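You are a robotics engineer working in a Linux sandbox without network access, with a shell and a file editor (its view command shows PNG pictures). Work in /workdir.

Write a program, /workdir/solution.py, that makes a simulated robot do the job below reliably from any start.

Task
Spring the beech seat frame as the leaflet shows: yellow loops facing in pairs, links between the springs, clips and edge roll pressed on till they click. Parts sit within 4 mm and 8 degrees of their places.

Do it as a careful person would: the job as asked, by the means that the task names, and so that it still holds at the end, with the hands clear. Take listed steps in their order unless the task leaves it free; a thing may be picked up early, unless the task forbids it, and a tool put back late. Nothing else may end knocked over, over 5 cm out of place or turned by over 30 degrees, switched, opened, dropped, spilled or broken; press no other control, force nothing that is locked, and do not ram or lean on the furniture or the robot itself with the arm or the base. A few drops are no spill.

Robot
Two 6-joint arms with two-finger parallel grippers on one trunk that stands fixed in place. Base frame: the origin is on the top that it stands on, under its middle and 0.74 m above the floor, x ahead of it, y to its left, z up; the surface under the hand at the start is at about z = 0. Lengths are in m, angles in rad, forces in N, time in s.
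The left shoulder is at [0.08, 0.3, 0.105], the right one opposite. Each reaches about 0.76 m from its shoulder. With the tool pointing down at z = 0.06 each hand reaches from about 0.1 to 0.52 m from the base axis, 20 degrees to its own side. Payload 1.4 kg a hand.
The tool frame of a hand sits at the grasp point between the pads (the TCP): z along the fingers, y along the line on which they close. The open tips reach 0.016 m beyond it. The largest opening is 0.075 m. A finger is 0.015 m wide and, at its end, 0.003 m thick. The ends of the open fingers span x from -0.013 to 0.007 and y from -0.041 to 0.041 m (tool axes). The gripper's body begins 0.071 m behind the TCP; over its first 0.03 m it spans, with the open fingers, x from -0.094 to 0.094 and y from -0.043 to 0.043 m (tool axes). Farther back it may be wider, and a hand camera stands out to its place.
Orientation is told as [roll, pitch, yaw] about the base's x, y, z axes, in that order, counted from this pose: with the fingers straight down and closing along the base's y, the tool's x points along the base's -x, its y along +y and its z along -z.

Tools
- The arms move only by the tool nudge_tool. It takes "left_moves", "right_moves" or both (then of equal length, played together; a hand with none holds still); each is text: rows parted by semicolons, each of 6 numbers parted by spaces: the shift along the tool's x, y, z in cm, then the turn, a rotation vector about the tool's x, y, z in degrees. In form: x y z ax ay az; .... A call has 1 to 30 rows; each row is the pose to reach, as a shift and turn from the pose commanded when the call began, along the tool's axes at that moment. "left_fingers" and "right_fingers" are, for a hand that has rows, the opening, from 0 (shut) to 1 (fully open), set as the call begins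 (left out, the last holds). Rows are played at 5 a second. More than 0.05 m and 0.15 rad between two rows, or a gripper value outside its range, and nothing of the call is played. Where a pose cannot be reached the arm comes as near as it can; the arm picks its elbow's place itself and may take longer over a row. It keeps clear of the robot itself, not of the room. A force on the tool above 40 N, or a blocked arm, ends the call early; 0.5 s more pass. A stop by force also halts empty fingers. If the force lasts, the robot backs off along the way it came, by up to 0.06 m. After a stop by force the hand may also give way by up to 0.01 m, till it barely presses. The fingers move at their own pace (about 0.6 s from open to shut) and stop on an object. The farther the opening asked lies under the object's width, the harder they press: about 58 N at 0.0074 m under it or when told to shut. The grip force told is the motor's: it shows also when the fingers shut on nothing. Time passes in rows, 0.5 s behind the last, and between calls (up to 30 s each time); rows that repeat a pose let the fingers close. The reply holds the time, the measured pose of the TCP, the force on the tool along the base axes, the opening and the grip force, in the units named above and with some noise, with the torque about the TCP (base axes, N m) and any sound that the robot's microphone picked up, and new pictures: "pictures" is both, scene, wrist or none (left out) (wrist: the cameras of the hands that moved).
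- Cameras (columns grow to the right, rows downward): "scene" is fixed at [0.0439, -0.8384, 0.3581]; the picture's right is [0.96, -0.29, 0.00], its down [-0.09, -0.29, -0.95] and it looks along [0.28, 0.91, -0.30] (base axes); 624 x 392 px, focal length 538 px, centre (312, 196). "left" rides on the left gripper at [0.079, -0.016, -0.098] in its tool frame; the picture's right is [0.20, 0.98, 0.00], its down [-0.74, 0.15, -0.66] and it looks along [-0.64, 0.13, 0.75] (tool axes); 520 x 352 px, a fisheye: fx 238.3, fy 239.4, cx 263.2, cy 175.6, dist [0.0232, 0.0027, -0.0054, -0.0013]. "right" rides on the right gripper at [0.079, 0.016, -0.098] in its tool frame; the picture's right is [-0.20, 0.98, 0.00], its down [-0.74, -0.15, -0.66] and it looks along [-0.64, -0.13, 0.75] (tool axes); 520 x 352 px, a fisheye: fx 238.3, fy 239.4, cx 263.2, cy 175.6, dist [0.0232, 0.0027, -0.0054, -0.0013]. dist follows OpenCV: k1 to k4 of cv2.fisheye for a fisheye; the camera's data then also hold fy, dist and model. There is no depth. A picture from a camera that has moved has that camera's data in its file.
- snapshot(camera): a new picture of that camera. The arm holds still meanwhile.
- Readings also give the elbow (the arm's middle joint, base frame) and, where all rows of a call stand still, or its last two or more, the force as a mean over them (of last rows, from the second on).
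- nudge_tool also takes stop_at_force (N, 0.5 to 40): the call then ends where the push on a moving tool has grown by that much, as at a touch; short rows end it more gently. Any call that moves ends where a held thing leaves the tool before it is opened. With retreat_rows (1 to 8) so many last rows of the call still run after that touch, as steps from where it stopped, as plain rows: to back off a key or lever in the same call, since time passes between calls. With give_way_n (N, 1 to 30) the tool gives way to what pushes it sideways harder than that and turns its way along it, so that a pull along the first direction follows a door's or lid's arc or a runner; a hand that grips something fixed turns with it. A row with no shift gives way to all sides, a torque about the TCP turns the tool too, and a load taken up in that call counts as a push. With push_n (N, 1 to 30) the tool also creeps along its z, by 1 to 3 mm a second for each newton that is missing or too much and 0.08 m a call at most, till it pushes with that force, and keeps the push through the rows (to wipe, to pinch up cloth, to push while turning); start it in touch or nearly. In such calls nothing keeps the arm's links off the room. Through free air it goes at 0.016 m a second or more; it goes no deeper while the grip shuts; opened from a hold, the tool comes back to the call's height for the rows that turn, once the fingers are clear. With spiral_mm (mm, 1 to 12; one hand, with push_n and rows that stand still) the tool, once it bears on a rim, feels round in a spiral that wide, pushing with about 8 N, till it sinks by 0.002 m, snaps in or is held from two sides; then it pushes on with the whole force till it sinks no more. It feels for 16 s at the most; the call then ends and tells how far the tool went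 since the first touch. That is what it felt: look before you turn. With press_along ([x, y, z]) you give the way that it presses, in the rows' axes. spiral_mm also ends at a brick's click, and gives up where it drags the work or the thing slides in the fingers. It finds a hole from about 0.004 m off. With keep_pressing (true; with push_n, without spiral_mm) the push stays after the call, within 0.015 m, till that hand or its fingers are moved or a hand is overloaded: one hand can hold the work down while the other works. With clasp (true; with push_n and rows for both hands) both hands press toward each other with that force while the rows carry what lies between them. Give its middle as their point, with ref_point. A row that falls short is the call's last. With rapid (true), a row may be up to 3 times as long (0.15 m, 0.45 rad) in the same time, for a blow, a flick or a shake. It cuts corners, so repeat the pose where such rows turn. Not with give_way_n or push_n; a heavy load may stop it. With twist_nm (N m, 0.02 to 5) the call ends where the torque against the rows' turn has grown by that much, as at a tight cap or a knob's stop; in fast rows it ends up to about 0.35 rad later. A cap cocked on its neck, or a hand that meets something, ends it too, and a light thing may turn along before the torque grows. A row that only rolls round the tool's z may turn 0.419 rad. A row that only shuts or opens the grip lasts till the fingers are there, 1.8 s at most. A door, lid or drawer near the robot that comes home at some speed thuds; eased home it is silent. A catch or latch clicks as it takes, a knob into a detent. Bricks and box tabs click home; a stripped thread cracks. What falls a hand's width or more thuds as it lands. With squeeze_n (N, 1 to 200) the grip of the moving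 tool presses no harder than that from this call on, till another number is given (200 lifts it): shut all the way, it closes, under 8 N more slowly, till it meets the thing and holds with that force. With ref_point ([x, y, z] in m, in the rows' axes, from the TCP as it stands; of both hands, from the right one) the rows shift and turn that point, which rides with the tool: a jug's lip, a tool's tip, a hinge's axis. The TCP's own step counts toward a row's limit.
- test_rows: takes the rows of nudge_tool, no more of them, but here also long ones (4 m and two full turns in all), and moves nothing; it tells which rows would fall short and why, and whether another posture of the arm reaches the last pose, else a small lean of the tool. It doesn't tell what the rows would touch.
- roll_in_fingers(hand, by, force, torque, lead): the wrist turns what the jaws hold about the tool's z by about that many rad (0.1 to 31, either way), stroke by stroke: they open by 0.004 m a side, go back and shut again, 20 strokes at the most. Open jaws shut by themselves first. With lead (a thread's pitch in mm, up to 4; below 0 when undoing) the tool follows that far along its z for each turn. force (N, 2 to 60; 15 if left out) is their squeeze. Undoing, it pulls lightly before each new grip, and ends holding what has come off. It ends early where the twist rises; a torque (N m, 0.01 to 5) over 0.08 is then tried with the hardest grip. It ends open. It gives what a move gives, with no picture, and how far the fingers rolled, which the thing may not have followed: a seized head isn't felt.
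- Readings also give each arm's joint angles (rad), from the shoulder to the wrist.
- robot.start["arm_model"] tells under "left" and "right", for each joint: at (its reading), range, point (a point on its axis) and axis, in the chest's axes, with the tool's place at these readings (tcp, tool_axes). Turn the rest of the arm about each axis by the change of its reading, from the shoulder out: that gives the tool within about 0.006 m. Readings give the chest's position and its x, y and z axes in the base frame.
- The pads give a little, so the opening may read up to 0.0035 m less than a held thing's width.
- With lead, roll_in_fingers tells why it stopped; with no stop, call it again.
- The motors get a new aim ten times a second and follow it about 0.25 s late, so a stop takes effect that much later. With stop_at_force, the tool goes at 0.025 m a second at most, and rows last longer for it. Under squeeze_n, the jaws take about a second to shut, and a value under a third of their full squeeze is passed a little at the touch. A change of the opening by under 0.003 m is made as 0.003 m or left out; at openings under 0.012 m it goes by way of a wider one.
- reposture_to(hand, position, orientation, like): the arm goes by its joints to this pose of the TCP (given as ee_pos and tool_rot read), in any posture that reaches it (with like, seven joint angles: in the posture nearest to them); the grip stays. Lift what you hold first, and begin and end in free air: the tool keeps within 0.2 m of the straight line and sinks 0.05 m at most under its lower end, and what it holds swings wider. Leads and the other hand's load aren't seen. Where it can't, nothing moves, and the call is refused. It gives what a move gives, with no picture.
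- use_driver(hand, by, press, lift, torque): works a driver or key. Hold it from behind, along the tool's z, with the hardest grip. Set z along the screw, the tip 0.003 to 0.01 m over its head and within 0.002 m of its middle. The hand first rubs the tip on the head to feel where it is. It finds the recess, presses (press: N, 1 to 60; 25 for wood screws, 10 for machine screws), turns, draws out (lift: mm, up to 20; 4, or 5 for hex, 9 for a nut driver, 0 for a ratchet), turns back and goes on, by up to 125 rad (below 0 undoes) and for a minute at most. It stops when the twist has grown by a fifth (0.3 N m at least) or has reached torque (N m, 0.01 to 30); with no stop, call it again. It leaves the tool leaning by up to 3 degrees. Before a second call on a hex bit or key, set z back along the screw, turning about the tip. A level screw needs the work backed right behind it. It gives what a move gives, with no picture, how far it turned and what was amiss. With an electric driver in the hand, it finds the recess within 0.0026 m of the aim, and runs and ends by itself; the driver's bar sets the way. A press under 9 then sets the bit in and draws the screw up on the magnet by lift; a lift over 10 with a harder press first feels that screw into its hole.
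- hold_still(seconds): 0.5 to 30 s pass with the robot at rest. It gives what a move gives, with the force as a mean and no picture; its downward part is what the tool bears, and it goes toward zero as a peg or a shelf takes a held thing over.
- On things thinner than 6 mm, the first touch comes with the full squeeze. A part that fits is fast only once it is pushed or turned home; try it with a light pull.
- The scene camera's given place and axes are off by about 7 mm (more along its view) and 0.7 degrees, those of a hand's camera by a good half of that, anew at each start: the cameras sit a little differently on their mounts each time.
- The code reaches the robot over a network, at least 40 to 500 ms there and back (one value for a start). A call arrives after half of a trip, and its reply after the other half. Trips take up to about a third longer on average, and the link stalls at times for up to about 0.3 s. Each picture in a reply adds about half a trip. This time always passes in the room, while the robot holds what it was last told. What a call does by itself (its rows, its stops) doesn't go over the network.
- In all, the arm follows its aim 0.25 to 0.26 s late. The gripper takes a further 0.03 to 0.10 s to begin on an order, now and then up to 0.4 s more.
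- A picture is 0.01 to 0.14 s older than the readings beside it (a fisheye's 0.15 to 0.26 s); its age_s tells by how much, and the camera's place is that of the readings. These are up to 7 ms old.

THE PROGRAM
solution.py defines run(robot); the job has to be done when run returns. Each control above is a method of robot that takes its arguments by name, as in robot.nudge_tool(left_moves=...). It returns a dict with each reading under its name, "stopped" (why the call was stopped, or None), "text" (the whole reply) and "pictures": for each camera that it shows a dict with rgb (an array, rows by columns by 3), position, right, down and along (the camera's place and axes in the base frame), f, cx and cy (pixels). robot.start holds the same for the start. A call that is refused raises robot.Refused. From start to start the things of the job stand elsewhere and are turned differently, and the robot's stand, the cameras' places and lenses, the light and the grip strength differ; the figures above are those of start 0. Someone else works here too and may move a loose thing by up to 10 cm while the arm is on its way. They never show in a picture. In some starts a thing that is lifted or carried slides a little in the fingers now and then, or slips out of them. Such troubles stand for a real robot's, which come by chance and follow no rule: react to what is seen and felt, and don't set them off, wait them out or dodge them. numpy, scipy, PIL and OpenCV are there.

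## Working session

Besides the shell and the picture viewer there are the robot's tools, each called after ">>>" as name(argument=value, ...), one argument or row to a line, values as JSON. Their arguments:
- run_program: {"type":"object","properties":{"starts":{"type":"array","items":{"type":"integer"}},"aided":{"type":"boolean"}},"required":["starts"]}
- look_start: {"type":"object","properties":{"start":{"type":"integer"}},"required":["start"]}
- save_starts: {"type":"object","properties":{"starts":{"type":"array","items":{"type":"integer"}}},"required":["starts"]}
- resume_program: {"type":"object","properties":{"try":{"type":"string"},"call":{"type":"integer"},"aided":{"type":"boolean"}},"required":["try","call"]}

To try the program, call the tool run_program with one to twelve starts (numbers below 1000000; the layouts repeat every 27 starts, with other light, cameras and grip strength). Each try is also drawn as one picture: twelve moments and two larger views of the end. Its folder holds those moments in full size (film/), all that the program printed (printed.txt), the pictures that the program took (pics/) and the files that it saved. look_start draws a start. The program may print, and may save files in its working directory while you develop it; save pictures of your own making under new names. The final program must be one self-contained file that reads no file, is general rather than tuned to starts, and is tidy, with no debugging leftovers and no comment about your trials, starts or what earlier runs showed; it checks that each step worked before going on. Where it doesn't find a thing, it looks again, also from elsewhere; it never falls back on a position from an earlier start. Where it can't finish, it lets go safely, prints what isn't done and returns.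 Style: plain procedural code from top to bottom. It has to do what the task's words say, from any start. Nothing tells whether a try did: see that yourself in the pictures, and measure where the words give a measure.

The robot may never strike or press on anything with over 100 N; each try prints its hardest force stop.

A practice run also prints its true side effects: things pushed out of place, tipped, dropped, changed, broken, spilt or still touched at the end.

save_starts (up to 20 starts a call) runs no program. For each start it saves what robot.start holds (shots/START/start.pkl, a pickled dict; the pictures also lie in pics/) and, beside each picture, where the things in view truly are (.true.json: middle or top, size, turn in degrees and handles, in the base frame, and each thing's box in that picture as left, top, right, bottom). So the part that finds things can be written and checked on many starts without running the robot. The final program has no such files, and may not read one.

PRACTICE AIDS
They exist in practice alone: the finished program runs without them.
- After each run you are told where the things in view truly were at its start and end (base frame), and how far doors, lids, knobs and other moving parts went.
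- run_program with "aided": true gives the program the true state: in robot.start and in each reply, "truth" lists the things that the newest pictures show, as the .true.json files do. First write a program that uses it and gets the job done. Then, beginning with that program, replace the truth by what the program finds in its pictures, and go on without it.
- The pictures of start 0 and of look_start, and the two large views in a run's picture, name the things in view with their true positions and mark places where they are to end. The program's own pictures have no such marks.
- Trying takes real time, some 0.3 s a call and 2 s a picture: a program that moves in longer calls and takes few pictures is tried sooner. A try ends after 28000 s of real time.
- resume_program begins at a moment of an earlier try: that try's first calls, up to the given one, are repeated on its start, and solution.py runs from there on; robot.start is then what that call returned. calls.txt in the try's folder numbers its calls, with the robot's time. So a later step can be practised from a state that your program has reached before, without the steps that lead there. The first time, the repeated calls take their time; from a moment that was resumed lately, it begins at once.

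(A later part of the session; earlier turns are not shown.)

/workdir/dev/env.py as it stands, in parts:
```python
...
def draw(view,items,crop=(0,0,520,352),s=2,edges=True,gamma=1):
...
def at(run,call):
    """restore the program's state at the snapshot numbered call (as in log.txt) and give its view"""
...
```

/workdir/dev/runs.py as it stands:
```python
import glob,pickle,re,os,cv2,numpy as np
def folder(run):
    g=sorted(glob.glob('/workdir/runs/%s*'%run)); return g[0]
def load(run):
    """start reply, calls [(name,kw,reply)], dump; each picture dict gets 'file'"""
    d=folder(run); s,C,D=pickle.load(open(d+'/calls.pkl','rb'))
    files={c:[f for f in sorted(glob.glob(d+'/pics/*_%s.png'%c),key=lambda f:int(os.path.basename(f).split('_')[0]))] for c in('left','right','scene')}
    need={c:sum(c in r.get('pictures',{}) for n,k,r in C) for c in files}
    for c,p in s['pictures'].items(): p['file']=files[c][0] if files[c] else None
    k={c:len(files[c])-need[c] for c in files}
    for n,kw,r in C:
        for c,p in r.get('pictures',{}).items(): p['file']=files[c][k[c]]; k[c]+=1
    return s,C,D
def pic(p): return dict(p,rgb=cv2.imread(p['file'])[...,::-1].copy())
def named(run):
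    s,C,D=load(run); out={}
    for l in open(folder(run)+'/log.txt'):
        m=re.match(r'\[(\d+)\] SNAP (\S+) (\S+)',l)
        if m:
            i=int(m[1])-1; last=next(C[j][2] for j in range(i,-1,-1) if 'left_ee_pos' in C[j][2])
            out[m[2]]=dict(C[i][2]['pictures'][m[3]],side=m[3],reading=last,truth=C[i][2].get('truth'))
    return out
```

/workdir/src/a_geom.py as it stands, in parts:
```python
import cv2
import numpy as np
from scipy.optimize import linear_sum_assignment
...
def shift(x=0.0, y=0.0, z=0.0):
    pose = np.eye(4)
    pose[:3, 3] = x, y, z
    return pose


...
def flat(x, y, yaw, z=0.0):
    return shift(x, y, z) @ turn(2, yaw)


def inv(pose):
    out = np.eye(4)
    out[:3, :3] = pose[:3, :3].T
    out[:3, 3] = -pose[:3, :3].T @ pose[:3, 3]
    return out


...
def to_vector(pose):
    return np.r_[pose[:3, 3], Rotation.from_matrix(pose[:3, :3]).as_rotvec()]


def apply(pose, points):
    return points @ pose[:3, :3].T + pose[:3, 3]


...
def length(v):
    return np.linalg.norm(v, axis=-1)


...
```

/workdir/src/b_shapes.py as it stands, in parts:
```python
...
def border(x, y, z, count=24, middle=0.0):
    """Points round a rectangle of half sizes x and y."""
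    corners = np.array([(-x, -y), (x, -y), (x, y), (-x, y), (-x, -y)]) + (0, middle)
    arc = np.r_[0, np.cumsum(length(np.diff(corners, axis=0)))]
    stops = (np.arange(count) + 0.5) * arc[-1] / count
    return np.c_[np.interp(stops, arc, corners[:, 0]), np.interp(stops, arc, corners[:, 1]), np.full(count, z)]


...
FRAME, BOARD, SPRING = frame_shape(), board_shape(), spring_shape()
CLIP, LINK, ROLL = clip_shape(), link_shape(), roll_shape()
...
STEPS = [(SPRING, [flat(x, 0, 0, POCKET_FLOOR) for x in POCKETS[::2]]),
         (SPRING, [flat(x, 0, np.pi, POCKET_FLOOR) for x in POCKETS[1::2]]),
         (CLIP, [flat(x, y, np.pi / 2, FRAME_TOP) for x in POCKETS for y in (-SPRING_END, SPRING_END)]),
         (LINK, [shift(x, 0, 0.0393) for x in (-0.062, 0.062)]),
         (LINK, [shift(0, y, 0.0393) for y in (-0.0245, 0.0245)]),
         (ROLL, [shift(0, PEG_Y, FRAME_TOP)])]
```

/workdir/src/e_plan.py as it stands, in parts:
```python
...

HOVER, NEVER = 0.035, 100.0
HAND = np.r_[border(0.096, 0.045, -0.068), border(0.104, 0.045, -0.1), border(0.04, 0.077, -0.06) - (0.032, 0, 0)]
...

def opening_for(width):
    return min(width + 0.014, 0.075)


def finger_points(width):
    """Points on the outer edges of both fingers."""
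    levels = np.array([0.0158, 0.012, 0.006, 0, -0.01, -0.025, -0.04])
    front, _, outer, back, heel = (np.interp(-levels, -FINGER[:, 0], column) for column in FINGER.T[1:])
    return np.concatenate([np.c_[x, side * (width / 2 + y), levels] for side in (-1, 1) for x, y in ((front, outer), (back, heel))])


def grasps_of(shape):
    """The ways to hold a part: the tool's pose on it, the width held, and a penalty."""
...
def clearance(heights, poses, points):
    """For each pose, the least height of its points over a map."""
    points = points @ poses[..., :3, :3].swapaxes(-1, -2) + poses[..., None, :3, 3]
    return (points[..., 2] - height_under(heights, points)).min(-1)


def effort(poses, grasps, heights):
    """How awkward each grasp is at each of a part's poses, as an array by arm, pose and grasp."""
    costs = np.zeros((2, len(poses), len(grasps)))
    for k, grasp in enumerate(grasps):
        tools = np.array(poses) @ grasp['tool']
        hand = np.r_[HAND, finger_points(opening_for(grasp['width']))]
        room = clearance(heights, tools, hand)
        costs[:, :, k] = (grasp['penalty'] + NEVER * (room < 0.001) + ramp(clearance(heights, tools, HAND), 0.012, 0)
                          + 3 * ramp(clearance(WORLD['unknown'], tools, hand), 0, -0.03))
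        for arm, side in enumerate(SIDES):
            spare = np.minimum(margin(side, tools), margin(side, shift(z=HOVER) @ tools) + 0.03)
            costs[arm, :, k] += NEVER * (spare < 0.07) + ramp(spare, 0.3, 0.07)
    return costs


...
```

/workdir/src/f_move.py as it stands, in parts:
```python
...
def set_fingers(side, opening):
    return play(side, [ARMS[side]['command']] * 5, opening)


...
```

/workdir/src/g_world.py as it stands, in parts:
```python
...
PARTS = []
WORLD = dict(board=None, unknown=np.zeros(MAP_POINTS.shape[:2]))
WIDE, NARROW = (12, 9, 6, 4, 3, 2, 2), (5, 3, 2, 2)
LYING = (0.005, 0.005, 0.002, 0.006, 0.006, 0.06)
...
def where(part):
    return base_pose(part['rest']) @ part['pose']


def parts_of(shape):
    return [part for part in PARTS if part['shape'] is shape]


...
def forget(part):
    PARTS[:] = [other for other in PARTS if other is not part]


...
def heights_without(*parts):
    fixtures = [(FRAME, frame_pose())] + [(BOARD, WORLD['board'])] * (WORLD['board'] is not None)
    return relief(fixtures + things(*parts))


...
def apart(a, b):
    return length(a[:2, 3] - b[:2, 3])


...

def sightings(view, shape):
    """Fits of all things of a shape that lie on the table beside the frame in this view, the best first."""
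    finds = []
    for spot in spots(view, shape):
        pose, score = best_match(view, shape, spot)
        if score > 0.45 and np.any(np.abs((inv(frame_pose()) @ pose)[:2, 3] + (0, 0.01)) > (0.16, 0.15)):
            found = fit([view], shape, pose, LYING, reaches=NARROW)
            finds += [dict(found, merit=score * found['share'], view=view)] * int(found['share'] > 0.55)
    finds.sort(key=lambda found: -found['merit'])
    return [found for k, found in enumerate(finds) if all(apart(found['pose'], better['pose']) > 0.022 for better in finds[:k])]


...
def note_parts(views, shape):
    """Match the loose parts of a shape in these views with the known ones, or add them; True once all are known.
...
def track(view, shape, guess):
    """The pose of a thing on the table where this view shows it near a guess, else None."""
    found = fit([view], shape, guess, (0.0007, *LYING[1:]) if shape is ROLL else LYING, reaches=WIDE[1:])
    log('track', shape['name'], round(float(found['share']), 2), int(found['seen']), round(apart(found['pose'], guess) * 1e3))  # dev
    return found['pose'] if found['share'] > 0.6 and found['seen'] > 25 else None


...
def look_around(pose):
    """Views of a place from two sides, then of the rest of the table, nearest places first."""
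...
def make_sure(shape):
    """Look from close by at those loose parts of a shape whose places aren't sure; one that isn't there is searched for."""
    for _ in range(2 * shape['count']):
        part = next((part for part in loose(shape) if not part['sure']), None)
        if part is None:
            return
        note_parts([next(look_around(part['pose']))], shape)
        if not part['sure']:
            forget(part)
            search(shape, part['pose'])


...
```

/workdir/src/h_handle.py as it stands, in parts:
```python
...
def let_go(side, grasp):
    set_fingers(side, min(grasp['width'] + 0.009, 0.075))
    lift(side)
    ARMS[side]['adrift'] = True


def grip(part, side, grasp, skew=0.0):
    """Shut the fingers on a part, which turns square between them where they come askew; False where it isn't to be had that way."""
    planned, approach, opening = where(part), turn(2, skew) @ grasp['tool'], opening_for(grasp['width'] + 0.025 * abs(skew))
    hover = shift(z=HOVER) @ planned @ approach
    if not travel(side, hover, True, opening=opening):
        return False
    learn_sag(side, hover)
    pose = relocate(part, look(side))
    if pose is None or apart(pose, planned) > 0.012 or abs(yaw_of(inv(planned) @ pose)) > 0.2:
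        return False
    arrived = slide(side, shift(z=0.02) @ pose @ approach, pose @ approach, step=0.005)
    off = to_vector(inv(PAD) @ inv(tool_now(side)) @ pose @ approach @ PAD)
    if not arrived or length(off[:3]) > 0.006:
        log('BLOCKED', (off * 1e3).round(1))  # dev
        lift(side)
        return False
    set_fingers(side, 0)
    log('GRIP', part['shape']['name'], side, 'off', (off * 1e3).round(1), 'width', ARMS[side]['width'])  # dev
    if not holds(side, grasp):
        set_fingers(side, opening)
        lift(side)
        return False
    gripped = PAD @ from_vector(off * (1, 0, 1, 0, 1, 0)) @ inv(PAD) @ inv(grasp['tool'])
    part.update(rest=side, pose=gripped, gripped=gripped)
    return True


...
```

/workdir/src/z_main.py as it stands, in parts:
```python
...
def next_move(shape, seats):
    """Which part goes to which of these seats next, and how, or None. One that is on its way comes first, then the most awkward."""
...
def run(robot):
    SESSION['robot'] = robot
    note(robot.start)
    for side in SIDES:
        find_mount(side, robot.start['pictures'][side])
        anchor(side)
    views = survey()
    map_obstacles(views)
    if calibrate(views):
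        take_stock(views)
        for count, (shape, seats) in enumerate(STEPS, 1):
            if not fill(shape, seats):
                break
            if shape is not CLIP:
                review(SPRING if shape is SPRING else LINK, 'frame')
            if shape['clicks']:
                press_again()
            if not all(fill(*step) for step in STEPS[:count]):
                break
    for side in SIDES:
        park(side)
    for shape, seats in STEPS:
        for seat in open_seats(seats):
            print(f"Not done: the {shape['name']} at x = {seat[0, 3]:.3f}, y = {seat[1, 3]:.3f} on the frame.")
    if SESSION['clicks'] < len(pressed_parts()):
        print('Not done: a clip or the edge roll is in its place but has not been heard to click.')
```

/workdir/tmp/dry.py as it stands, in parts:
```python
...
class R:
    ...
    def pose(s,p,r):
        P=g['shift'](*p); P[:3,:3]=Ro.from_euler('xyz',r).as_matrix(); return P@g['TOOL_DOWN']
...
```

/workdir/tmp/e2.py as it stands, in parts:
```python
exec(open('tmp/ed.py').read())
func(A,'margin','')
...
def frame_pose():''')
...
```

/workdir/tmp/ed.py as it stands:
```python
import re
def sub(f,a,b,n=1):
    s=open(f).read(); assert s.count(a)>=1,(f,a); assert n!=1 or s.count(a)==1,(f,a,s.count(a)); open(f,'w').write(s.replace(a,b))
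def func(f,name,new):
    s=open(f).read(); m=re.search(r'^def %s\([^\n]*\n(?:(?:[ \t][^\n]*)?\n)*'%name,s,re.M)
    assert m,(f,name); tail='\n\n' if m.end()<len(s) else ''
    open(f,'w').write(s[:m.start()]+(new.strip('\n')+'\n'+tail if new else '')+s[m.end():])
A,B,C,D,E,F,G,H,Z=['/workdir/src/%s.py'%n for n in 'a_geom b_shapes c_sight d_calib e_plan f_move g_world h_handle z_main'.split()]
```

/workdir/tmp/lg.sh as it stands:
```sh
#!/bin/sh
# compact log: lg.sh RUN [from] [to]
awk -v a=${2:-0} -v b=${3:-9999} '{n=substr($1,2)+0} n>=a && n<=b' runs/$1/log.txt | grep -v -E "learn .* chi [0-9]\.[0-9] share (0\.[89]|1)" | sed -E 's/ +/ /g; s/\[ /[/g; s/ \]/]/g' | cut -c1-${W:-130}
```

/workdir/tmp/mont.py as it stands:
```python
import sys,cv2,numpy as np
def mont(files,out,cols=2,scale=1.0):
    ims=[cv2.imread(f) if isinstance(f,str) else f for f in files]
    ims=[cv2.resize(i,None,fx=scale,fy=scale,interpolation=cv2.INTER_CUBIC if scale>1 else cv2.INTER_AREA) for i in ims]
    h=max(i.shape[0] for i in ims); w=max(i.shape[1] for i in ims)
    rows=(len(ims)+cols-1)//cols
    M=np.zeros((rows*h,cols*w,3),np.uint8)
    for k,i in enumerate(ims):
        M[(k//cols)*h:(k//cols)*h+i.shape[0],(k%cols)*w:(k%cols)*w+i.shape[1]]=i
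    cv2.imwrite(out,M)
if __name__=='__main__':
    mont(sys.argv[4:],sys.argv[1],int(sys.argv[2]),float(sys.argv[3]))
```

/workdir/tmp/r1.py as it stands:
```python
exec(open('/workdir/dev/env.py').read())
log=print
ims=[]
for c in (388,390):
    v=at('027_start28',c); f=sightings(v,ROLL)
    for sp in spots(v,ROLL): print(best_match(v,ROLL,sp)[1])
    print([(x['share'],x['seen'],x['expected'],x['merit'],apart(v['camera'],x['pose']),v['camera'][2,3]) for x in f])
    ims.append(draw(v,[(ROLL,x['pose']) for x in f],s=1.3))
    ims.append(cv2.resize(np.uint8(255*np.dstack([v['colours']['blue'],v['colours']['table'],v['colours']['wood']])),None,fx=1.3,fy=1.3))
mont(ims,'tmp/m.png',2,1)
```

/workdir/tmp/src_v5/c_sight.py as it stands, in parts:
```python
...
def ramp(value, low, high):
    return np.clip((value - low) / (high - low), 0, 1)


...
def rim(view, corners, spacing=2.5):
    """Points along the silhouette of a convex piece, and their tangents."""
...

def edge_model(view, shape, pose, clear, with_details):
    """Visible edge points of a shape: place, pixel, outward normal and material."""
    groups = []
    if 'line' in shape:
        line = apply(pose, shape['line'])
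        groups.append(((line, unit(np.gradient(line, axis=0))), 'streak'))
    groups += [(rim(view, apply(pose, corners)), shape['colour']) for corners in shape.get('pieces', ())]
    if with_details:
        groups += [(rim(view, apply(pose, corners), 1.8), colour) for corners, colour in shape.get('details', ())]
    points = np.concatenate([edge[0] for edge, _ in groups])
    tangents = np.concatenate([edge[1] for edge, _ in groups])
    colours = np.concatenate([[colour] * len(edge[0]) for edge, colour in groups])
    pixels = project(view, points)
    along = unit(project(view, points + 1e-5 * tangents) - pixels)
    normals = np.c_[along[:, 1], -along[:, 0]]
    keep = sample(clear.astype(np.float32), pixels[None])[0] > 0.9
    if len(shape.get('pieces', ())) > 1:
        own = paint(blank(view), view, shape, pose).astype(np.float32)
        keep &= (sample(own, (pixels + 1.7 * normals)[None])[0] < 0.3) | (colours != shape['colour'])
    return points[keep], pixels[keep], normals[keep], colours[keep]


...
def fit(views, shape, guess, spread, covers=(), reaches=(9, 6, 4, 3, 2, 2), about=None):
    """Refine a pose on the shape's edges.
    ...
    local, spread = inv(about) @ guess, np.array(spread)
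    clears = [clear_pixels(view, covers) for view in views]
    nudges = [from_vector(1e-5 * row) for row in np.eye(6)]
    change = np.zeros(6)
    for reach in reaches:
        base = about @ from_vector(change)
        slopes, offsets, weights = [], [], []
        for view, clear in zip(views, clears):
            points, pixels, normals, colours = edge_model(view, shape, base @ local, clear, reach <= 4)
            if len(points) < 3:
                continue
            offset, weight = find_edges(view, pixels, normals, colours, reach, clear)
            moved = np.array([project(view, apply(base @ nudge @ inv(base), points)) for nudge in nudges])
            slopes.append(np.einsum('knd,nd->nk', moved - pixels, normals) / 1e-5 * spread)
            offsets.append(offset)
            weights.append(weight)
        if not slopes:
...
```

View /workdir/tmp/m.png

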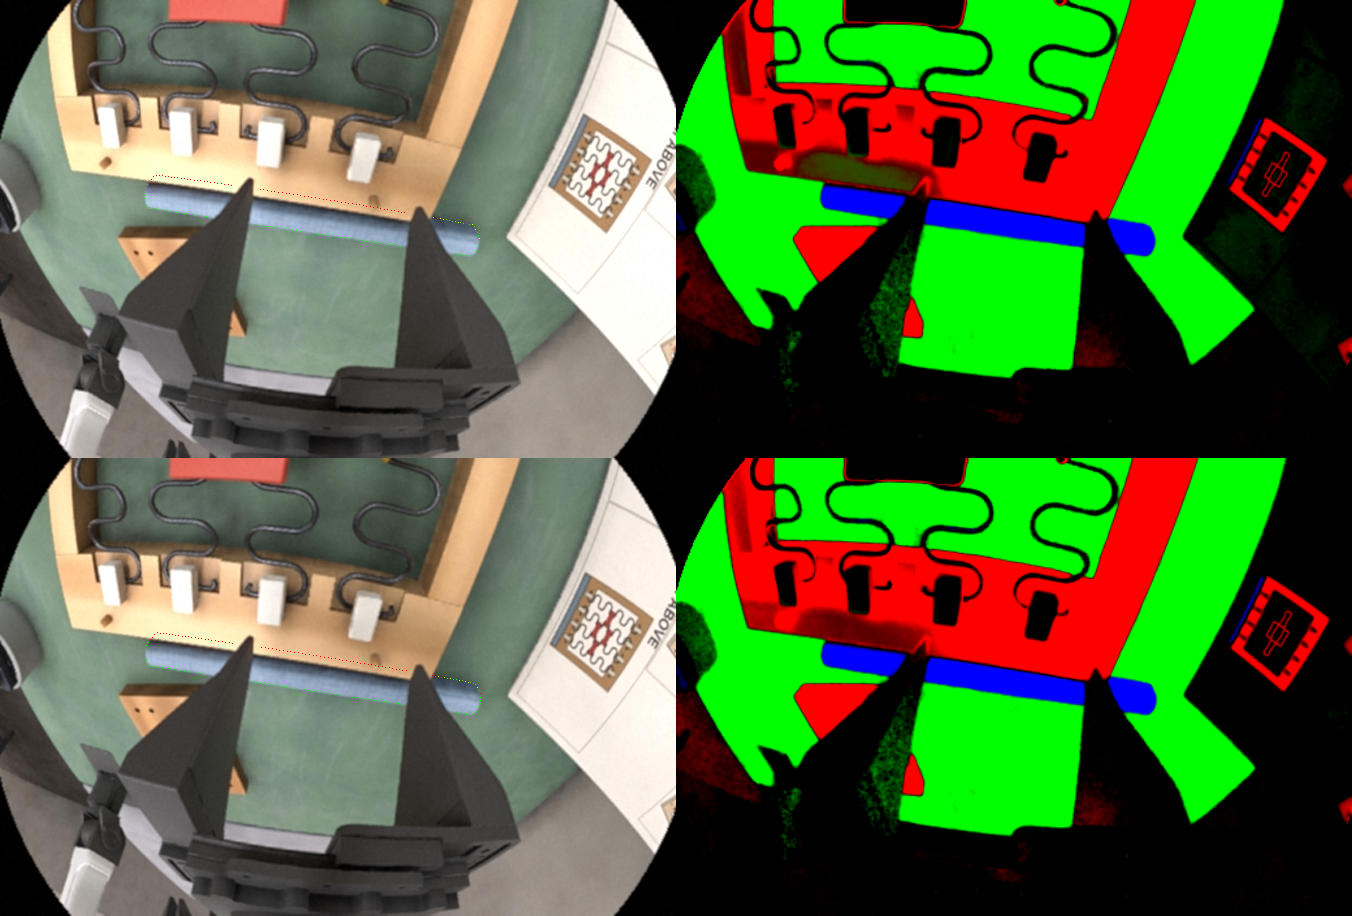

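```bash
cd /workdir; grep -h "found edge roll\|===== edge roll" runs/020_start1/log.txt; cat > tmp/r2.py <<'E'
exec(open('/workdir/dev/env.py').read())
log=print
v=at('027_start28',410); p=parts_of(ROLL)[0]; print(to_vector(inv(frame_pose())@where(p))*1e3)
H_=heights_without(p); g=grasps_of(ROLL)
for sp in (.014,.010,.006):
    r=np.array([clearance(H_,where(p)@x['tool'],finger_points(x['width']+sp)) for x in g]); print(sp,(r>.001).sum(),r.max())
c=effort([where(p)],g,H_); print(c.min((1,2)))
# gaps of roll to frame/board in all runs
for r in sorted(os.listdir('runs')):
    if r[:3] in('023','024','025','027'):
        s,C,D=runs.load(r); st=[x for i,x in D['views'] if any(q['shape']=='edge roll' and q['rest']=='table' for q in x[2])]
        if st:
            B,A,P,b=st[-1]; q=[q for q in P if q['shape']=='edge roll'][0]; L=inv(flat(*B['mean'][-3:]))@q['pose']
            pts=apply(L,border(.155,.0124,0,200))[:,:2]+(0,.01); print(r[4:].replace('start',''),int(1e3*length(np.maximum(np.abs(pts)-(.16,.15),0)).min()),end='; ')
E
python3 tmp/r2.py
```

```text
[36]   found edge roll [ 0.392  0.017 -3.139] 0.9 0.94
[412]   found edge roll [0.389 0.024 0.02 ] 0.92 0.98
[412] ===== edge roll left cost 0.0 True width 0.025 lean 5 [0.389 0.024 0.02 ] [ 0.    -0.146]Traceback (most recent call last):
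  File "/workdir/tmp/r2.py", line 3, in <module>
    v=at('027_start28',410); p=parts_of(ROLL)[0]; print(to_vector(inv(frame_pose())@where(p))*1e3)
                               ~~~~~~~~~~~~~~^^^
IndexError: list index out of range
```

```bash
cd /workdir; W=170 sh tmp/lg.sh 027_start57 60 125 | grep -v "^.[0-9]*. learn"; grep -h -B3 -A3 "reach\|stopped" runs/027_start57/log.txt runs/027_start32/log.txt runs/027_start58/log.txt | cut -c1-330 | sed -E 's/ +/ /g'
```

```text
[61] held (0.96, 173, [0.4, -0.1, -0.6, 0.1, -5.8, -2.5])
[61] ALIGN depth -27.0 [0.1 -0.1 31.5 -6. -4.9 2.9] [0. 0.]
[63] held (0.91, 164, [0.1, -0.1, -0.4, 2.9, -14.2, -1.3])
[63] ALIGN depth 4.4 [1.3 0.1 0.1 -2. -13.2 -4.2] [0. 0.]
[66] relocate 0.98 193 [0.2 -0.7 0.3 -1.2 3.1 -1.1]
[66] FIND frame
[70] relocate 0.86 112 [-0.9 -0. -0.9 8. -4.1 4.2]
[70] relocate 0.87 162 [0. -0.3 -0.2 6.1 12.3 2.1]
[70] ===== spring left cost 9.5 True width 0.0285 lean -40 at [0. 0.] [0.146 0.338 -0.024] [-0.031 0.] 
[72] track spring 0.98 169 2
[74] GRIP spring left off [0.2 -0.4 1. 1.3 1.5 -0.5] width 0.0274
[78] held (0.97, 182, [-0.4, -0.2, -0.1, 1.1, 6.3, -3.0])
[78] ALIGN depth -25.3 [2.2 1.7 29.8 8.5 -6.7 8.4] [0. 0.]
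[80] held (0.97, 182, [-0.5, -0.1, -0.1, 0.1, 0.7, -2.9])
[80] ALIGN depth 2.2 [-1.1 -1.4 2.3 -7.9 -4.3 -0.8] [0. 0.]
[82] held (0.96, 179, [-0.5, -0.1, -0.0, 0.4, 1.0, -2.7])
[82] ALIGN depth 1.9 [-0.3 -1. 2.6 -5.3 2.7 -2.] [-0.8 0.7]
[84] held (0.96, 180, [-0.5, -0.1, -0.0, 0.6, 1.5, -2.3])
[84] ALIGN depth 2.1 [1.3 -0.8 2.4 -5.3 0.5 2.6] [-1.5 0.9]
[86] held (0.95, 178, [-0.5, -0.1, -0.0, 0.5, 1.7, -2.7])
[86] ALIGN depth 1.8 [-0.5 -1.1 2.7 -7.7 3.3 2.] [-2. 0.1]
[88] held (0.95, 177, [-0.5, 0.0, 0.0, 4.6, 1.4, 0.1])
[88] ALIGN depth 1.8 [-2.2 1.6 2.7 -11.6 3.1 -3.9] [-2.6 0.4]
[90] held (0.96, 180, [-0.6, -0.0, 0.1, 4.7, 1.5, -0.8])
[90] ALIGN depth 2.3 [1.3 0.9 2.2 -2.6 -0.2 -6.9] [-1.7 0.5]
[91] PLACING FAILED
[93] held (0.97, 182, [-0.5, -0.1, -0.1, 2.0, 3.7, -0.6])
[96] ===== spring left cost 0.0 True width 0.0285 lean 5 at [0. -0.] [0.355 0.466 2.685] [-0.031 0.] 
[101] track spring 0.97 187 2
[103] GRIP spring left off [1.3 -1.1 0.5 4.5 4.8 1.] width 0.0276
[106] held (0.91, 149, [-1.9, -0.0, -0.1, 8.0, 4.2, -6.5])
[106] ALIGN depth -28.1 [-1.1 -0.2 32.6 8.2 -2.3 6.3] [0. 0.]
[108] held (0.92, 150, [-1.9, -0.1, 0.2, 8.6, 11.0, -5.6])
[108] ALIGN depth 4.5 [-0.2 0.3 0. 2. -2.9 -5.1] [0. 0.]
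[111] relocate 0.99 191 [0.4 0.1 -0.1 -0.6 1.9 0.8]
[111] ===== spring left cost 3.1 False width 0.0285 lean 10 at [-0. 0.] [0.492 0.412 0.124] [0.093 0.] 
[115] track spring 0.98 196 2
[117] GRIP spring left off [1.1 0.6 1.6 -0.3 2.9 1.9] width 0.0275
[120] held (0.96, 177, [0.6, 0.0, 0.4, 64.0, -19.8, -12.9])
[123] ===== spring left cost 0.4 True width 0.0285 lean 15 at [0. -0.] [0.413 0.413 1.929] [0.093 0.] 
[242] TEXT ['heard: snap'] None
[242] PRESS 22 [-0.45, -0.28, 18.76] z 45.6
[243] EASED [-11.5, -8.3, -1.3] z 51.6
[244] TEXT ["right hand out of reach, approached as far as the arm can: row 1 (row 1: the arm can't take that pose from this posture; short by 0.0 m and 0.07 rad)"] None
[245] ===== clip right cost 2.0 True width 0.016 lean -30 at [-0. 0.] [ 0.194 -0.271 -0.383] [-0.093 -0.1103] 
[250] track board 0.95 283 2
[250] relocate 1.0 54 [ 0.1 -0.1 -0.2 -1.8 0.5 1.1]
--
[172] learn right chi 7.8 share 0.98 334
[172] held (0.33, 16, [1.0, 0.0, 0.2, -0.5, 2.0, 0.6])
[172] ALIGN depth 8.8 [0.5 0. 5.2 4.7 4. 2.2] [0. 0.]
[174] TEXT ['heard: snap', 'stops so far: 1', 'stopped in row 8 (right hand): the arm was blocked; the commanded pose is now the measured one'] stopped in row 8 (right hand): the arm was blocked; the commanded pose is now the measured one
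[175] TEXT ['stops so far: 1'] None
[176] TEXT ['stops so far: 1'] None
[177] TEXT ['stops so far: 1'] None
--
[262] TEXT ['heard: snap'] None
[262] PRESS 22 [-3.83, -2.76, 18.38] z 45.5
[263] EASED [6.8, 5.4, 7.9] z 50.8
[264] TEXT ["right hand out of reach, approached as far as the arm can: row 1 (row 1: the arm can't take that pose from this posture; short by 0.0 m and 0.07 rad)"] None
[265] ===== clip right cost 0.6 True width 0.016 lean 15 at [-0. 0.] [ 0.267 -0.316 0.321] [ 0.031 -0.1103] 
[269] track board 0.87 384 1
[269] relocate 0.92 49 [ 0.1 -0. -0. -0.3 1.8 -1.8]
```

```bash
cd /workdir; sed -i "s/v=at('027_start28',410)/v=at('027_start28',408)/" tmp/r2.py; python3 tmp/r2.py; echo; cat tmp/pp.py; python3 tmp/pp.py 027_start57:240:245; W=170 sh tmp/lg.sh 027_start57 138 165 | grep -v "^.[0-9]*. learn"
```

```text
[  70.47 -188.17    0.      0.      0.      7.6 ]
0.014 0 0.0006300675152821206
0.01 82 0.005000000000000001
0.006 141 0.005000000000000001
[100.02 100.08]
10 23; 12 22; 13 26; 14 27; 15 85; 16 40; 17 25; 19 57; 20 18; 21 33; 7 43; 8 63; 13 42; 16 50; 20 18; 22 25; 23 33; 24 53; 25 27; 26 69; 29 64; 30 41; 31 60; 36 93; 16 60; 22 24; 26 67; 30 41; 33 89; 34 43; 35 63; 38 47; 39 22; 40 41; 45 30; 47 18; 28 15; 32 27; 37 23; 41 27; 42 85; 44 25; 46 58; 48 33; 50 33; 57 46; 58 60; 84 45; 
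exec(open('/workdir/dev/env.py').read())
import re
def show(r,a,b):
    s,C,D=runs.load(r)
    for i in range(a,b+1):
        n,k,rep=C[i-1]
        side='left' if 'left_moves' in k or k.get('camera')=='left' or k.get('hand')=='left' else 'right'
        if n=='snapshot': print(i,'snap'); continue
        rows=k.get(side+'_moves','').split(';')
        print(i,n[:5],len(rows),'last',rows[-1][:26],'f',k.get(side+'_fingers'),'pos',(np.array(rep[side+'_ee_pos'])*1e3).round(1),'F',rep[side+'_force'],'w',rep[side+'_grip_width'],rep.get('heard'))
if __name__=='__main__':
    for a in sys.argv[1:]:
        r,x,y=a.split(':'); print(r); show(r,int(x),int(y))
027_start57
240 snap
241 nudge 10 last  0.3350 0.1125 0.4923 0.04 f None pos [461.2  61.9  61.3] F [-3.5, -2.9, -0.4] w 0.0308 None
242 nudge 8 last  9.8201 4.9670 5.3283 -11. f None pos [458.5  58.9  52.5] F [-0.4, -1.0, 19.6] w 0.0308 snap
243 nudge 3 last  -6.7328 -2.1257 -6.9555 9 f None pos [462.5  59.3  58.7] F [-11.5, -8.3, -1.3] w 0.0308 None
244 nudge 5 last  0.0000 0.0000 0.0000 0.00 f 0.5466666666666667 pos [461.3  59.8  57.6] F [3.0, 2.5, 0.5] w 0.0408 None
245 nudge 7 last  -1.8830 -0.1498 -3.0948 0 f None pos [454.6  52.7  74.8] F [6.4, 4.0, 2.2] w 0.0408 None
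[138] relocate 0.98 195 [0.6 0.1 -1.2 4.1 -2.6 1.]
[138] FIND frame
[142] relocate 0.83 103 [1.2 0.1 -0.5 1.8 -4.5 -3.9]
[142] relocate 0.88 177 [-0.2 0.8 -0.4 -7.9 -0.6 -5.5]
[142] relocate 0.88 171 [-0. -0.7 -0.1 1.6 -1.4 0.1]
[142] relocate 0.99 91 [-0.7 0.7 -0.6 -1.3 -11.2 -1.4]
[142] FIND board
[145] track board 0.8 347 1
[145] relocate 0.98 41 [-0.1 0. -0. -0.2 -0.2 0.3]
[145] relocate 0.65 15 [0.1 -0. -0. 0.1 0.1 0.3]
[145] relocate 0.5 3 [-0. -0. -0. 0. -0.1 -0.]
[145] OTHERS 0.0 []
[145] relocate 0.95 40 [0.1 0. -0. -0.2 -0.2 0.5]
[145] relocate 0.57 21 [0.1 -0. -0.1 0.1 -0.1 -0.1]
[145] relocate 0.58 18 [-0. -0. -0.1 0. 0. -0.3]
[145] relocate 0.55 11 [-0. -0. -0. -0. 0. -0.1]
[145] ===== clip left cost 3.3 True width 0.032 lean 40 at [0. 0.] [0.196 -0.272 -0.375] [-0.093 0.1103] 
[145] swing 2
[148] track board 0.6 361 1
[148] FIND board
[152] track board 0.8 342 0
[152] GRIP FAILED
[152] ===== clip left cost 4.3 True width 0.032 lean 40 at [0. 0.] [0.195 -0.272 -0.376] [-0.093 0.1103] 
[152] swing 2
[155] track board 0.58 352 2
[155] FIND board
[155] swing 2
[159] track board 0.78 336 0
[159] GRIP FAILED
[159] ===== clip right cost 5.5 False width 0.016 lean -35 at [-0. 0.] [0.162 -0.358 -0.377] [-0.093 0.1103] 
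[161] track board 0.86 511 1
[161] relocate 1.0 54 [0. -0.1 -0.2 -2.3 0.3 1.2]
[163] GRIP clip right off [0.3 -0.2 -0.1 1. -0.6 0.2] width 0.015
[164] swing 5
```

```bash
cd /workdir; cat > tmp/r3.py <<'E'
exec(open('/workdir/dev/env.py').read())
log=print
ims=[]
for r,c in (('027_start57',148),('027_start57',155)):
    v=at(r,c)
    bodies = [(apply(clip['pose'], CLIP['pieces'][0]), 'white') for clip in PARTS if clip['rest'] == 'board']
    sh=dict(BOARD, details=bodies); f=fit([v],sh,WORLD['board'],LYING,reaches=WIDE[1:])
    ims.append(draw(v,[(sh,f['pose'])],s=1.5,crop=(0,0,520,300)))
mont(ims,'tmp/m.png',2,1)
E
python3 tmp/r3.py; for r in $(ls runs | grep -E "^02[57]"); do grep -B4 "GRIP FAILED" runs/$r/log.txt | grep -v "learn\|swing\|GRIP FAILED" | sed -E 's/ +/ /g' | cut -c1-70 | tr '\n' '|' | sed "s/^/$r /; s/--|/\n    /g"; echo; done | grep -v '^$'
```

```text
025_start22 [250] sure link [ 0.477 -0.296 1.213] 2 0.96 0.96|[250] ===== link left cost 1.8 True width 0.018 lean 30 at [-0. 0.] [ |[254] track link 1.0 84 2|[255] BLOCKED [-3.8 -0.4 -5.7 4.9 -7.3 -0.8]|
025_start30 [75] relocate 0.87 169 [ 0.1 1.1 -1.1 7. 14.3 -0.7]|[75] ===== spring left cost 10.7 False width 0.0285 lean -40 at [-0. 0|[77] track spring 0.99 164 3|[78] BLOCKED [ -7.5 -0.3 4.8 -3.7 -23.6 -10.5]|[79] ===== spring left cost 11.7 False width 0.0285 lean -40 at [-0. 0|[81] track spring 0.98 175 4|[82] BLOCKED [ -7.7 0.7 5. -1.4 -27.4 -10.3]|[83] ===== spring left cost 12.7 False width 0.0285 lean -40 at [-0. 0|[85] track spring 0.99 176 4|[86] BLOCKED [ -7.9 0.3 4.7 -0.8 -24. -11.7]|
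025_start33 [327] relocate 0.97 83 [-0.8 -0.7 -1.3 -8.1 13.8 -0.7]|[327] ===== link right cost 2.7 False width 0.018 lean 5 at [-0. 0.] [|[333] track link 0.0 0 0|
025_start39 [174] FIND board|[179] track board 0.87 420 3|
025_start40 [326] sure link [ 0.431 -0.183 1.653] 2 0.95 0.95|[326] ===== link right cost 5.7 False width 0.018 lean 35 at [-0. 0.] |[328] track link 0.95 73 7|[329] BLOCKED [ -5.6 -0.5 -3.1 1.7 -10.4 -7.5]|[330] ===== link right cost 6.7 False width 0.018 lean -30 at [ 0. -0.|[333] track link 0.9 82 4|[334] BLOCKED [ 4.5 2.6 -4.2 -10.9 4.5 14.3]|
    [386] relocate 0.86 30 [-0.2 0.2 -0.7 3. -1.6 -0.3]|[386] relocate 0.88 38 [-0.1 0.2 0.3 -6.7 -0.1 1.8]|[386] ===== link right cost 4.2 False width 0.018 lean -15 at [-0. 0.]|[389] track link 0.08 7 3|
025_start47 [156] ===== clip left cost 0.4 True width 0.016 lean -10 at [ 0. -0.] |[162] TEXT ['stops so far: 1, the hardest at 40 N', 'stopped in row 5 |
    [312] TEXT ['stops so far: 1, the hardest at 40 N'] None|[313] TEXT ['stops so far: 1, the hardest at 40 N'] None|[314] track link 0.0 0 0|
    [322] track link 0.96 82 1|[323] TEXT ['stops so far: 1, the hardest at 40 N'] None|[323] BLOCKED [ 4.5 -1.3 4.6 -5.6 5. -0.9]|[324] TEXT ['stops so far: 1, the hardest at 40 N'] None|
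027_start32 [150] ===== clip left cost 2.1 True width 0.016 lean 35 at [ 0. -0.] [|[156] track board 0.52 287 3|[156] FIND board|[159] track board 0.78 343 4|[159] ===== clip right cost 2.7 True width 0.032 lean 35 at [0. 0.] [ |[161] track board 0.33 160 11|[161] FIND board|[163] track board 0.78 338 0|
027_start37 [257] sure link [ 0.616 -0.159 2.024] 6 0.71 1.0|[257] sure link [ 0.425 -0.04 1.309] 3 0.54 0.72|[257] ===== link right cost 4.1 True width 0.018 lean 45 at [-0. 0.] [|[259] track link 0.0 0 0|
027_start44 [285] held (0.94, 47, [-0.0, -0.1, -0.0, -0.6, 5.5, -0.6])|[288] ===== link left cost 0.0 True width 0.018 lean 5 at [ 0. -0.] [0|[295] track link 0.0 0 0|
027_start46 [123] ===== clip left cost 1.7 True width 0.032 lean 25 at [-0. -0.] [|[127] track board 0.77 476 1|[127] relocate 0.79 45 [ 0.1 0.1 -0. -0.6 0.3 -0.4]|[128] BLOCKED [3.8 0.5 4.8 1.7 7.7 2.4]|
027_start57 [148] track board 0.6 361 1|[148] FIND board|[152] track board 0.8 342 0|
    [155] track board 0.58 352 2|[155] FIND board|[159] track board 0.78 336 0|
027_start84 [152] track board 0.52 329 3|[152] FIND board|[156] track board 0.8 345 0|
    [159] track board 0.52 328 1|[159] FIND board|[163] track board 0.84 359 0|
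    [233] ===== clip right cost 2.5 True width 0.032 lean 30 at [0. 0.] [ |[238] track board 0.41 208 8|[238] FIND board|[240] track board 0.84 274 2|
    [348] relocate 0.95 79 [ 0.4 0.2 -2.2 -6.8 -16.5 -4. ]|[348] ===== link right cost 0.1 True width 0.018 lean 5 at [ 0. -0.] [|[353] track link 0.0 0 0|
```

View /workdir/tmp/m.png

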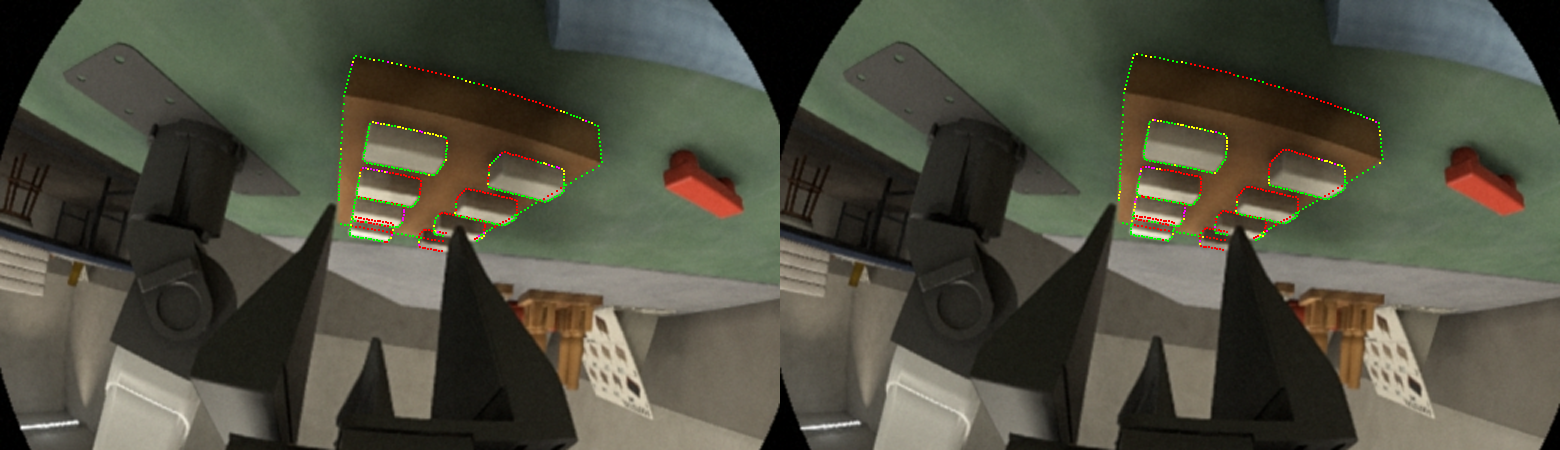

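```bash
cd /workdir; sed -i "s/(('027_start57',148),('027_start57',155))/(('027_start32',161),('027_start84',238))/" tmp/r3.py; python3 tmp/r3.py
```

```text
(no output)
```

View /workdir/tmp/m.png

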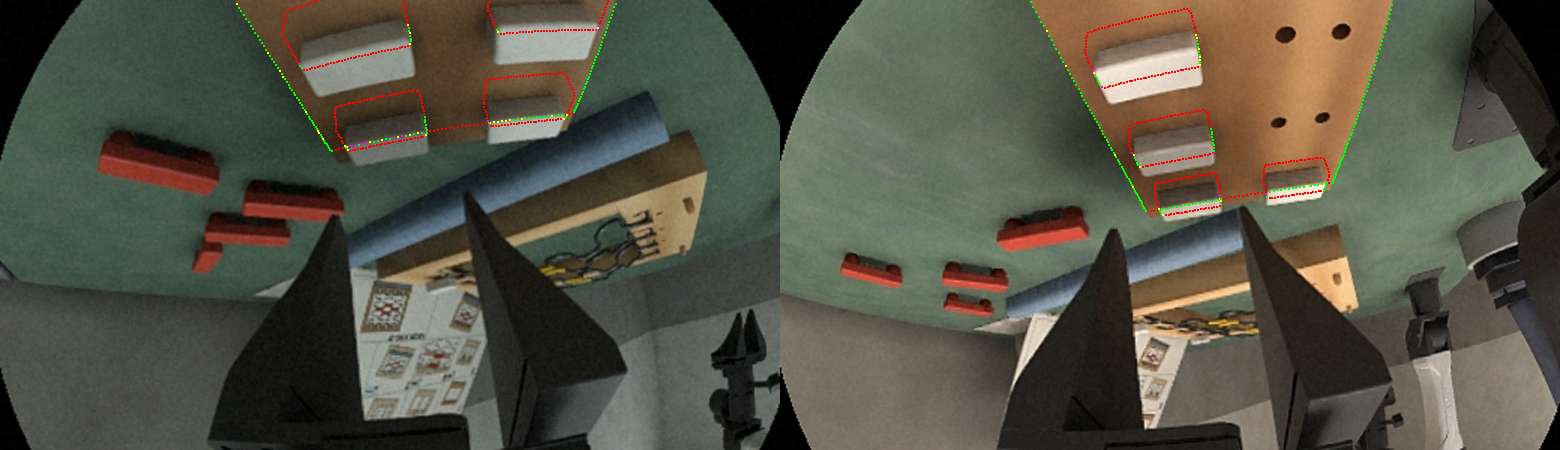

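```bash
cd /workdir; cat > tmp/r4.py <<'E'
exec(open('/workdir/dev/env.py').read())
import re
log=lambda *a:None
em=edge_model
R=[]
for r in sorted(os.listdir('runs')):
    if r[:3]!=sys.argv[1]: continue
    for l in open(f'runs/{r}/log.txt'):
        m=re.match(r'\[(\d+)\] track board',l)
        if not m: continue
        v=at(r,int(m[1]))
        if WORLD['board'] is None: continue
        bodies = [(apply(clip['pose'], CLIP['pieces'][0]), 'white') for clip in PARTS if clip['rest'] == 'board']
        sh=dict(BOARD, details=bodies); edge_model=em
        a=fit([v],sh,WORLD['board'],LYING,reaches=WIDE[1:]); b=fit([v],sh,WORLD['board'],LYING,reaches=NARROW)
        edge_model=lambda v,s,p,c,d: em(v,s,p,c,True)
        c=fit([v],sh,WORLD['board'],LYING,reaches=WIDE[1:])
        R.append([x['share'] for x in (a,b,c)])
        if min(R[-1])<0.62: print(r,m[1],[(round(float(x['share']),2),int(x['seen']),round(1e3*apart(x['pose'],WORLD['board']))) for x in (a,b,c)])
R=np.array(R); print(len(R),R.mean(0),(R<.6).sum(0))
E
(python3 tmp/r4.py 025 > tmp/o1.txt &  python3 tmp/r4.py 027 > tmp/o2.txt; wait); cat tmp/o1.txt tmp/o2.txt
```

```text
025_start39 174 [(0.25, 140, 12), (0.66, 422, 1), (0.65, 421, 1)]
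101 [0.85 0.85 0.85] [1 0 0]
027_start32 156 [(0.52, 287, 3), (0.51, 288, 3), (0.77, 417, 4)]
027_start32 161 [(0.33, 160, 11), (0.7, 384, 2), (0.7, 384, 2)]
027_start32 165 [(0.67, 323, 2), (0.42, 203, 4), (0.67, 321, 2)]
027_start37 113 [(0.84, 548, 2), (0.34, 222, 3), (0.84, 547, 2)]
027_start46 111 [(0.78, 526, 3), (0.26, 156, 9), (0.78, 525, 3)]
027_start57 148 [(0.6, 361, 1), (0.6, 359, 1), (0.6, 362, 1)]
027_start57 155 [(0.58, 352, 2), (0.58, 354, 2), (0.58, 352, 2)]
027_start84 152 [(0.52, 329, 3), (0.52, 329, 3), (0.53, 330, 3)]
027_start84 159 [(0.52, 328, 1), (0.52, 328, 1), (0.52, 327, 1)]
027_start84 238 [(0.41, 208, 8), (0.79, 390, 2), (0.79, 390, 2)]
123 [0.82 0.82 0.83] [7 8 3]
```

```bash
cd /workdir; cat > tmp/e3.py <<'E'
exec(open('tmp/ed.py').read())
sub(C,'''def edge_model(view, shape, pose, clear, with_details):
    """Visible edge points of a shape: place, pixel, outward normal and material."""''','''def edge_model(view, shape, pose, clear, reach):
    """Visible edge points of a shape: place, pixel, outward normal and material. Holes are left out while the search is wide."""''')
sub(C,'''    if with_details:
        groups += [(rim(view, apply(pose, corners), 1.8), colour) for corners, colour in shape.get('details', ())]
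''','''    groups += [(rim(view, apply(pose, corners), 1.8), colour) for corners, colour in shape.get('details', ())
               if colour != 'hole' or reach <= 4]
''')
sub(C,"base @ local, clear, reach <= 4)","base @ local, clear, reach)")
sub(G,"    return found['pose'] if found['share'] > 0.6 and found['seen'] > 25 else None","    return found['pose'] if found['share'] > (0.45 if found['seen'] > 220 else 0.6) and found['seen'] > 25 else None")
sub(G,"            found = fit([view], shape, pose, LYING, reaches=NARROW)\n","            found = fit([view], shape, pose, LYING, in_front(view, pose), NARROW)\n")
sub(G,"def sightings(view, shape):",'''def in_front(view, pose):
    """The frame, if it may hide some of a thing at this pose."""
    return [(FRAME, frame_pose())] * int(apart(view['camera'], frame_pose()) < apart(pose, frame_pose()))


def sightings(view, shape):''')
sub(G,'''        note_parts([next(look_around(part['pose']))], shape)
        if not part['sure']:
            forget(part)''','''        for view in islice(look_around(part['pose']), 2):
            note_parts([view], shape)
            if part['sure']:
                break
        else:
            forget(part)''')
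sub(A,"import cv2\n","from itertools import islice\n\nimport cv2\n")
sub(E,'''def opening_for(width):
    return min(width + 0.014, 0.075)''','''def opening_for(width, play=0.014):
    return min(width + play, 0.075)''')
sub(E,"HOVER, NEVER = 0.035, 100.0","HOVER, TIGHT, NEVER = 0.035, 0.008, 100.0")
sub(E,'''        room = clearance(heights, tools, hand)
        costs[:, :, k] = (grasp['penalty'] + NEVER * (room < 0.001) + ramp(clearance(heights, tools, HAND), 0.012, 0)
''','''        body, fingers = clearance(heights, tools, HAND), clearance(heights, tools, finger_points(opening_for(grasp['width'], TIGHT)))
        costs[:, :, k] = (grasp['penalty'] + NEVER * (np.minimum(body, fingers) < 0.001) + ramp(body, 0.012, 0)
                          + 4 * (clearance(heights, tools, hand) < 0.001)
''')
sub(H,'''    hover = shift(z=HOVER) @ planned @ approach
''','''    if clearance(heights_without(part), planned @ approach, finger_points(opening)) < 0.001 and not skew:
        opening = opening_for(grasp['width'], TIGHT)
    hover = shift(z=HOVER) @ planned @ approach
''')
sub(H,"set_fingers(side, min(grasp['width'] + 0.009, 0.075))","set_fingers(side, opening_for(grasp['width'], 0.009))")
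E
python3 tmp/e3.py; python3 - <<'E'
s=open('/workdir/tmp/r2.py').read(); open('/workdir/tmp/r2b.py','w').write(s[:s.index('# gaps')]+"print(next_move(ROLL,STEPS[-1][1])[2]['cost'])\n")
E
python3 tmp/r2b.py; python3 tmp/r1.py
```

```text
[  70.47 -188.17    0.      0.      0.      7.6 ]
0.014 0 0.0006300675152821206
0.01 82 0.005000000000000001
0.006 141 0.005000000000000001
[4.02 4.08]
4.042307974970376
0.6182301
0.6196608
0.23037843
[(np.float64(0.968421052631579), np.int64(92), 95, np.float64(0.599254372245387), np.float64(0.1706157726154891), np.float64(0.22242445738939517))]
0.42131606
0.5932301
0.5937886
[(np.float64(0.9791666666666666), np.int64(94), 96, np.float64(0.5810230274995167), np.float64(0.1708652357326731), np.float64(0.2215020777747593))]
```

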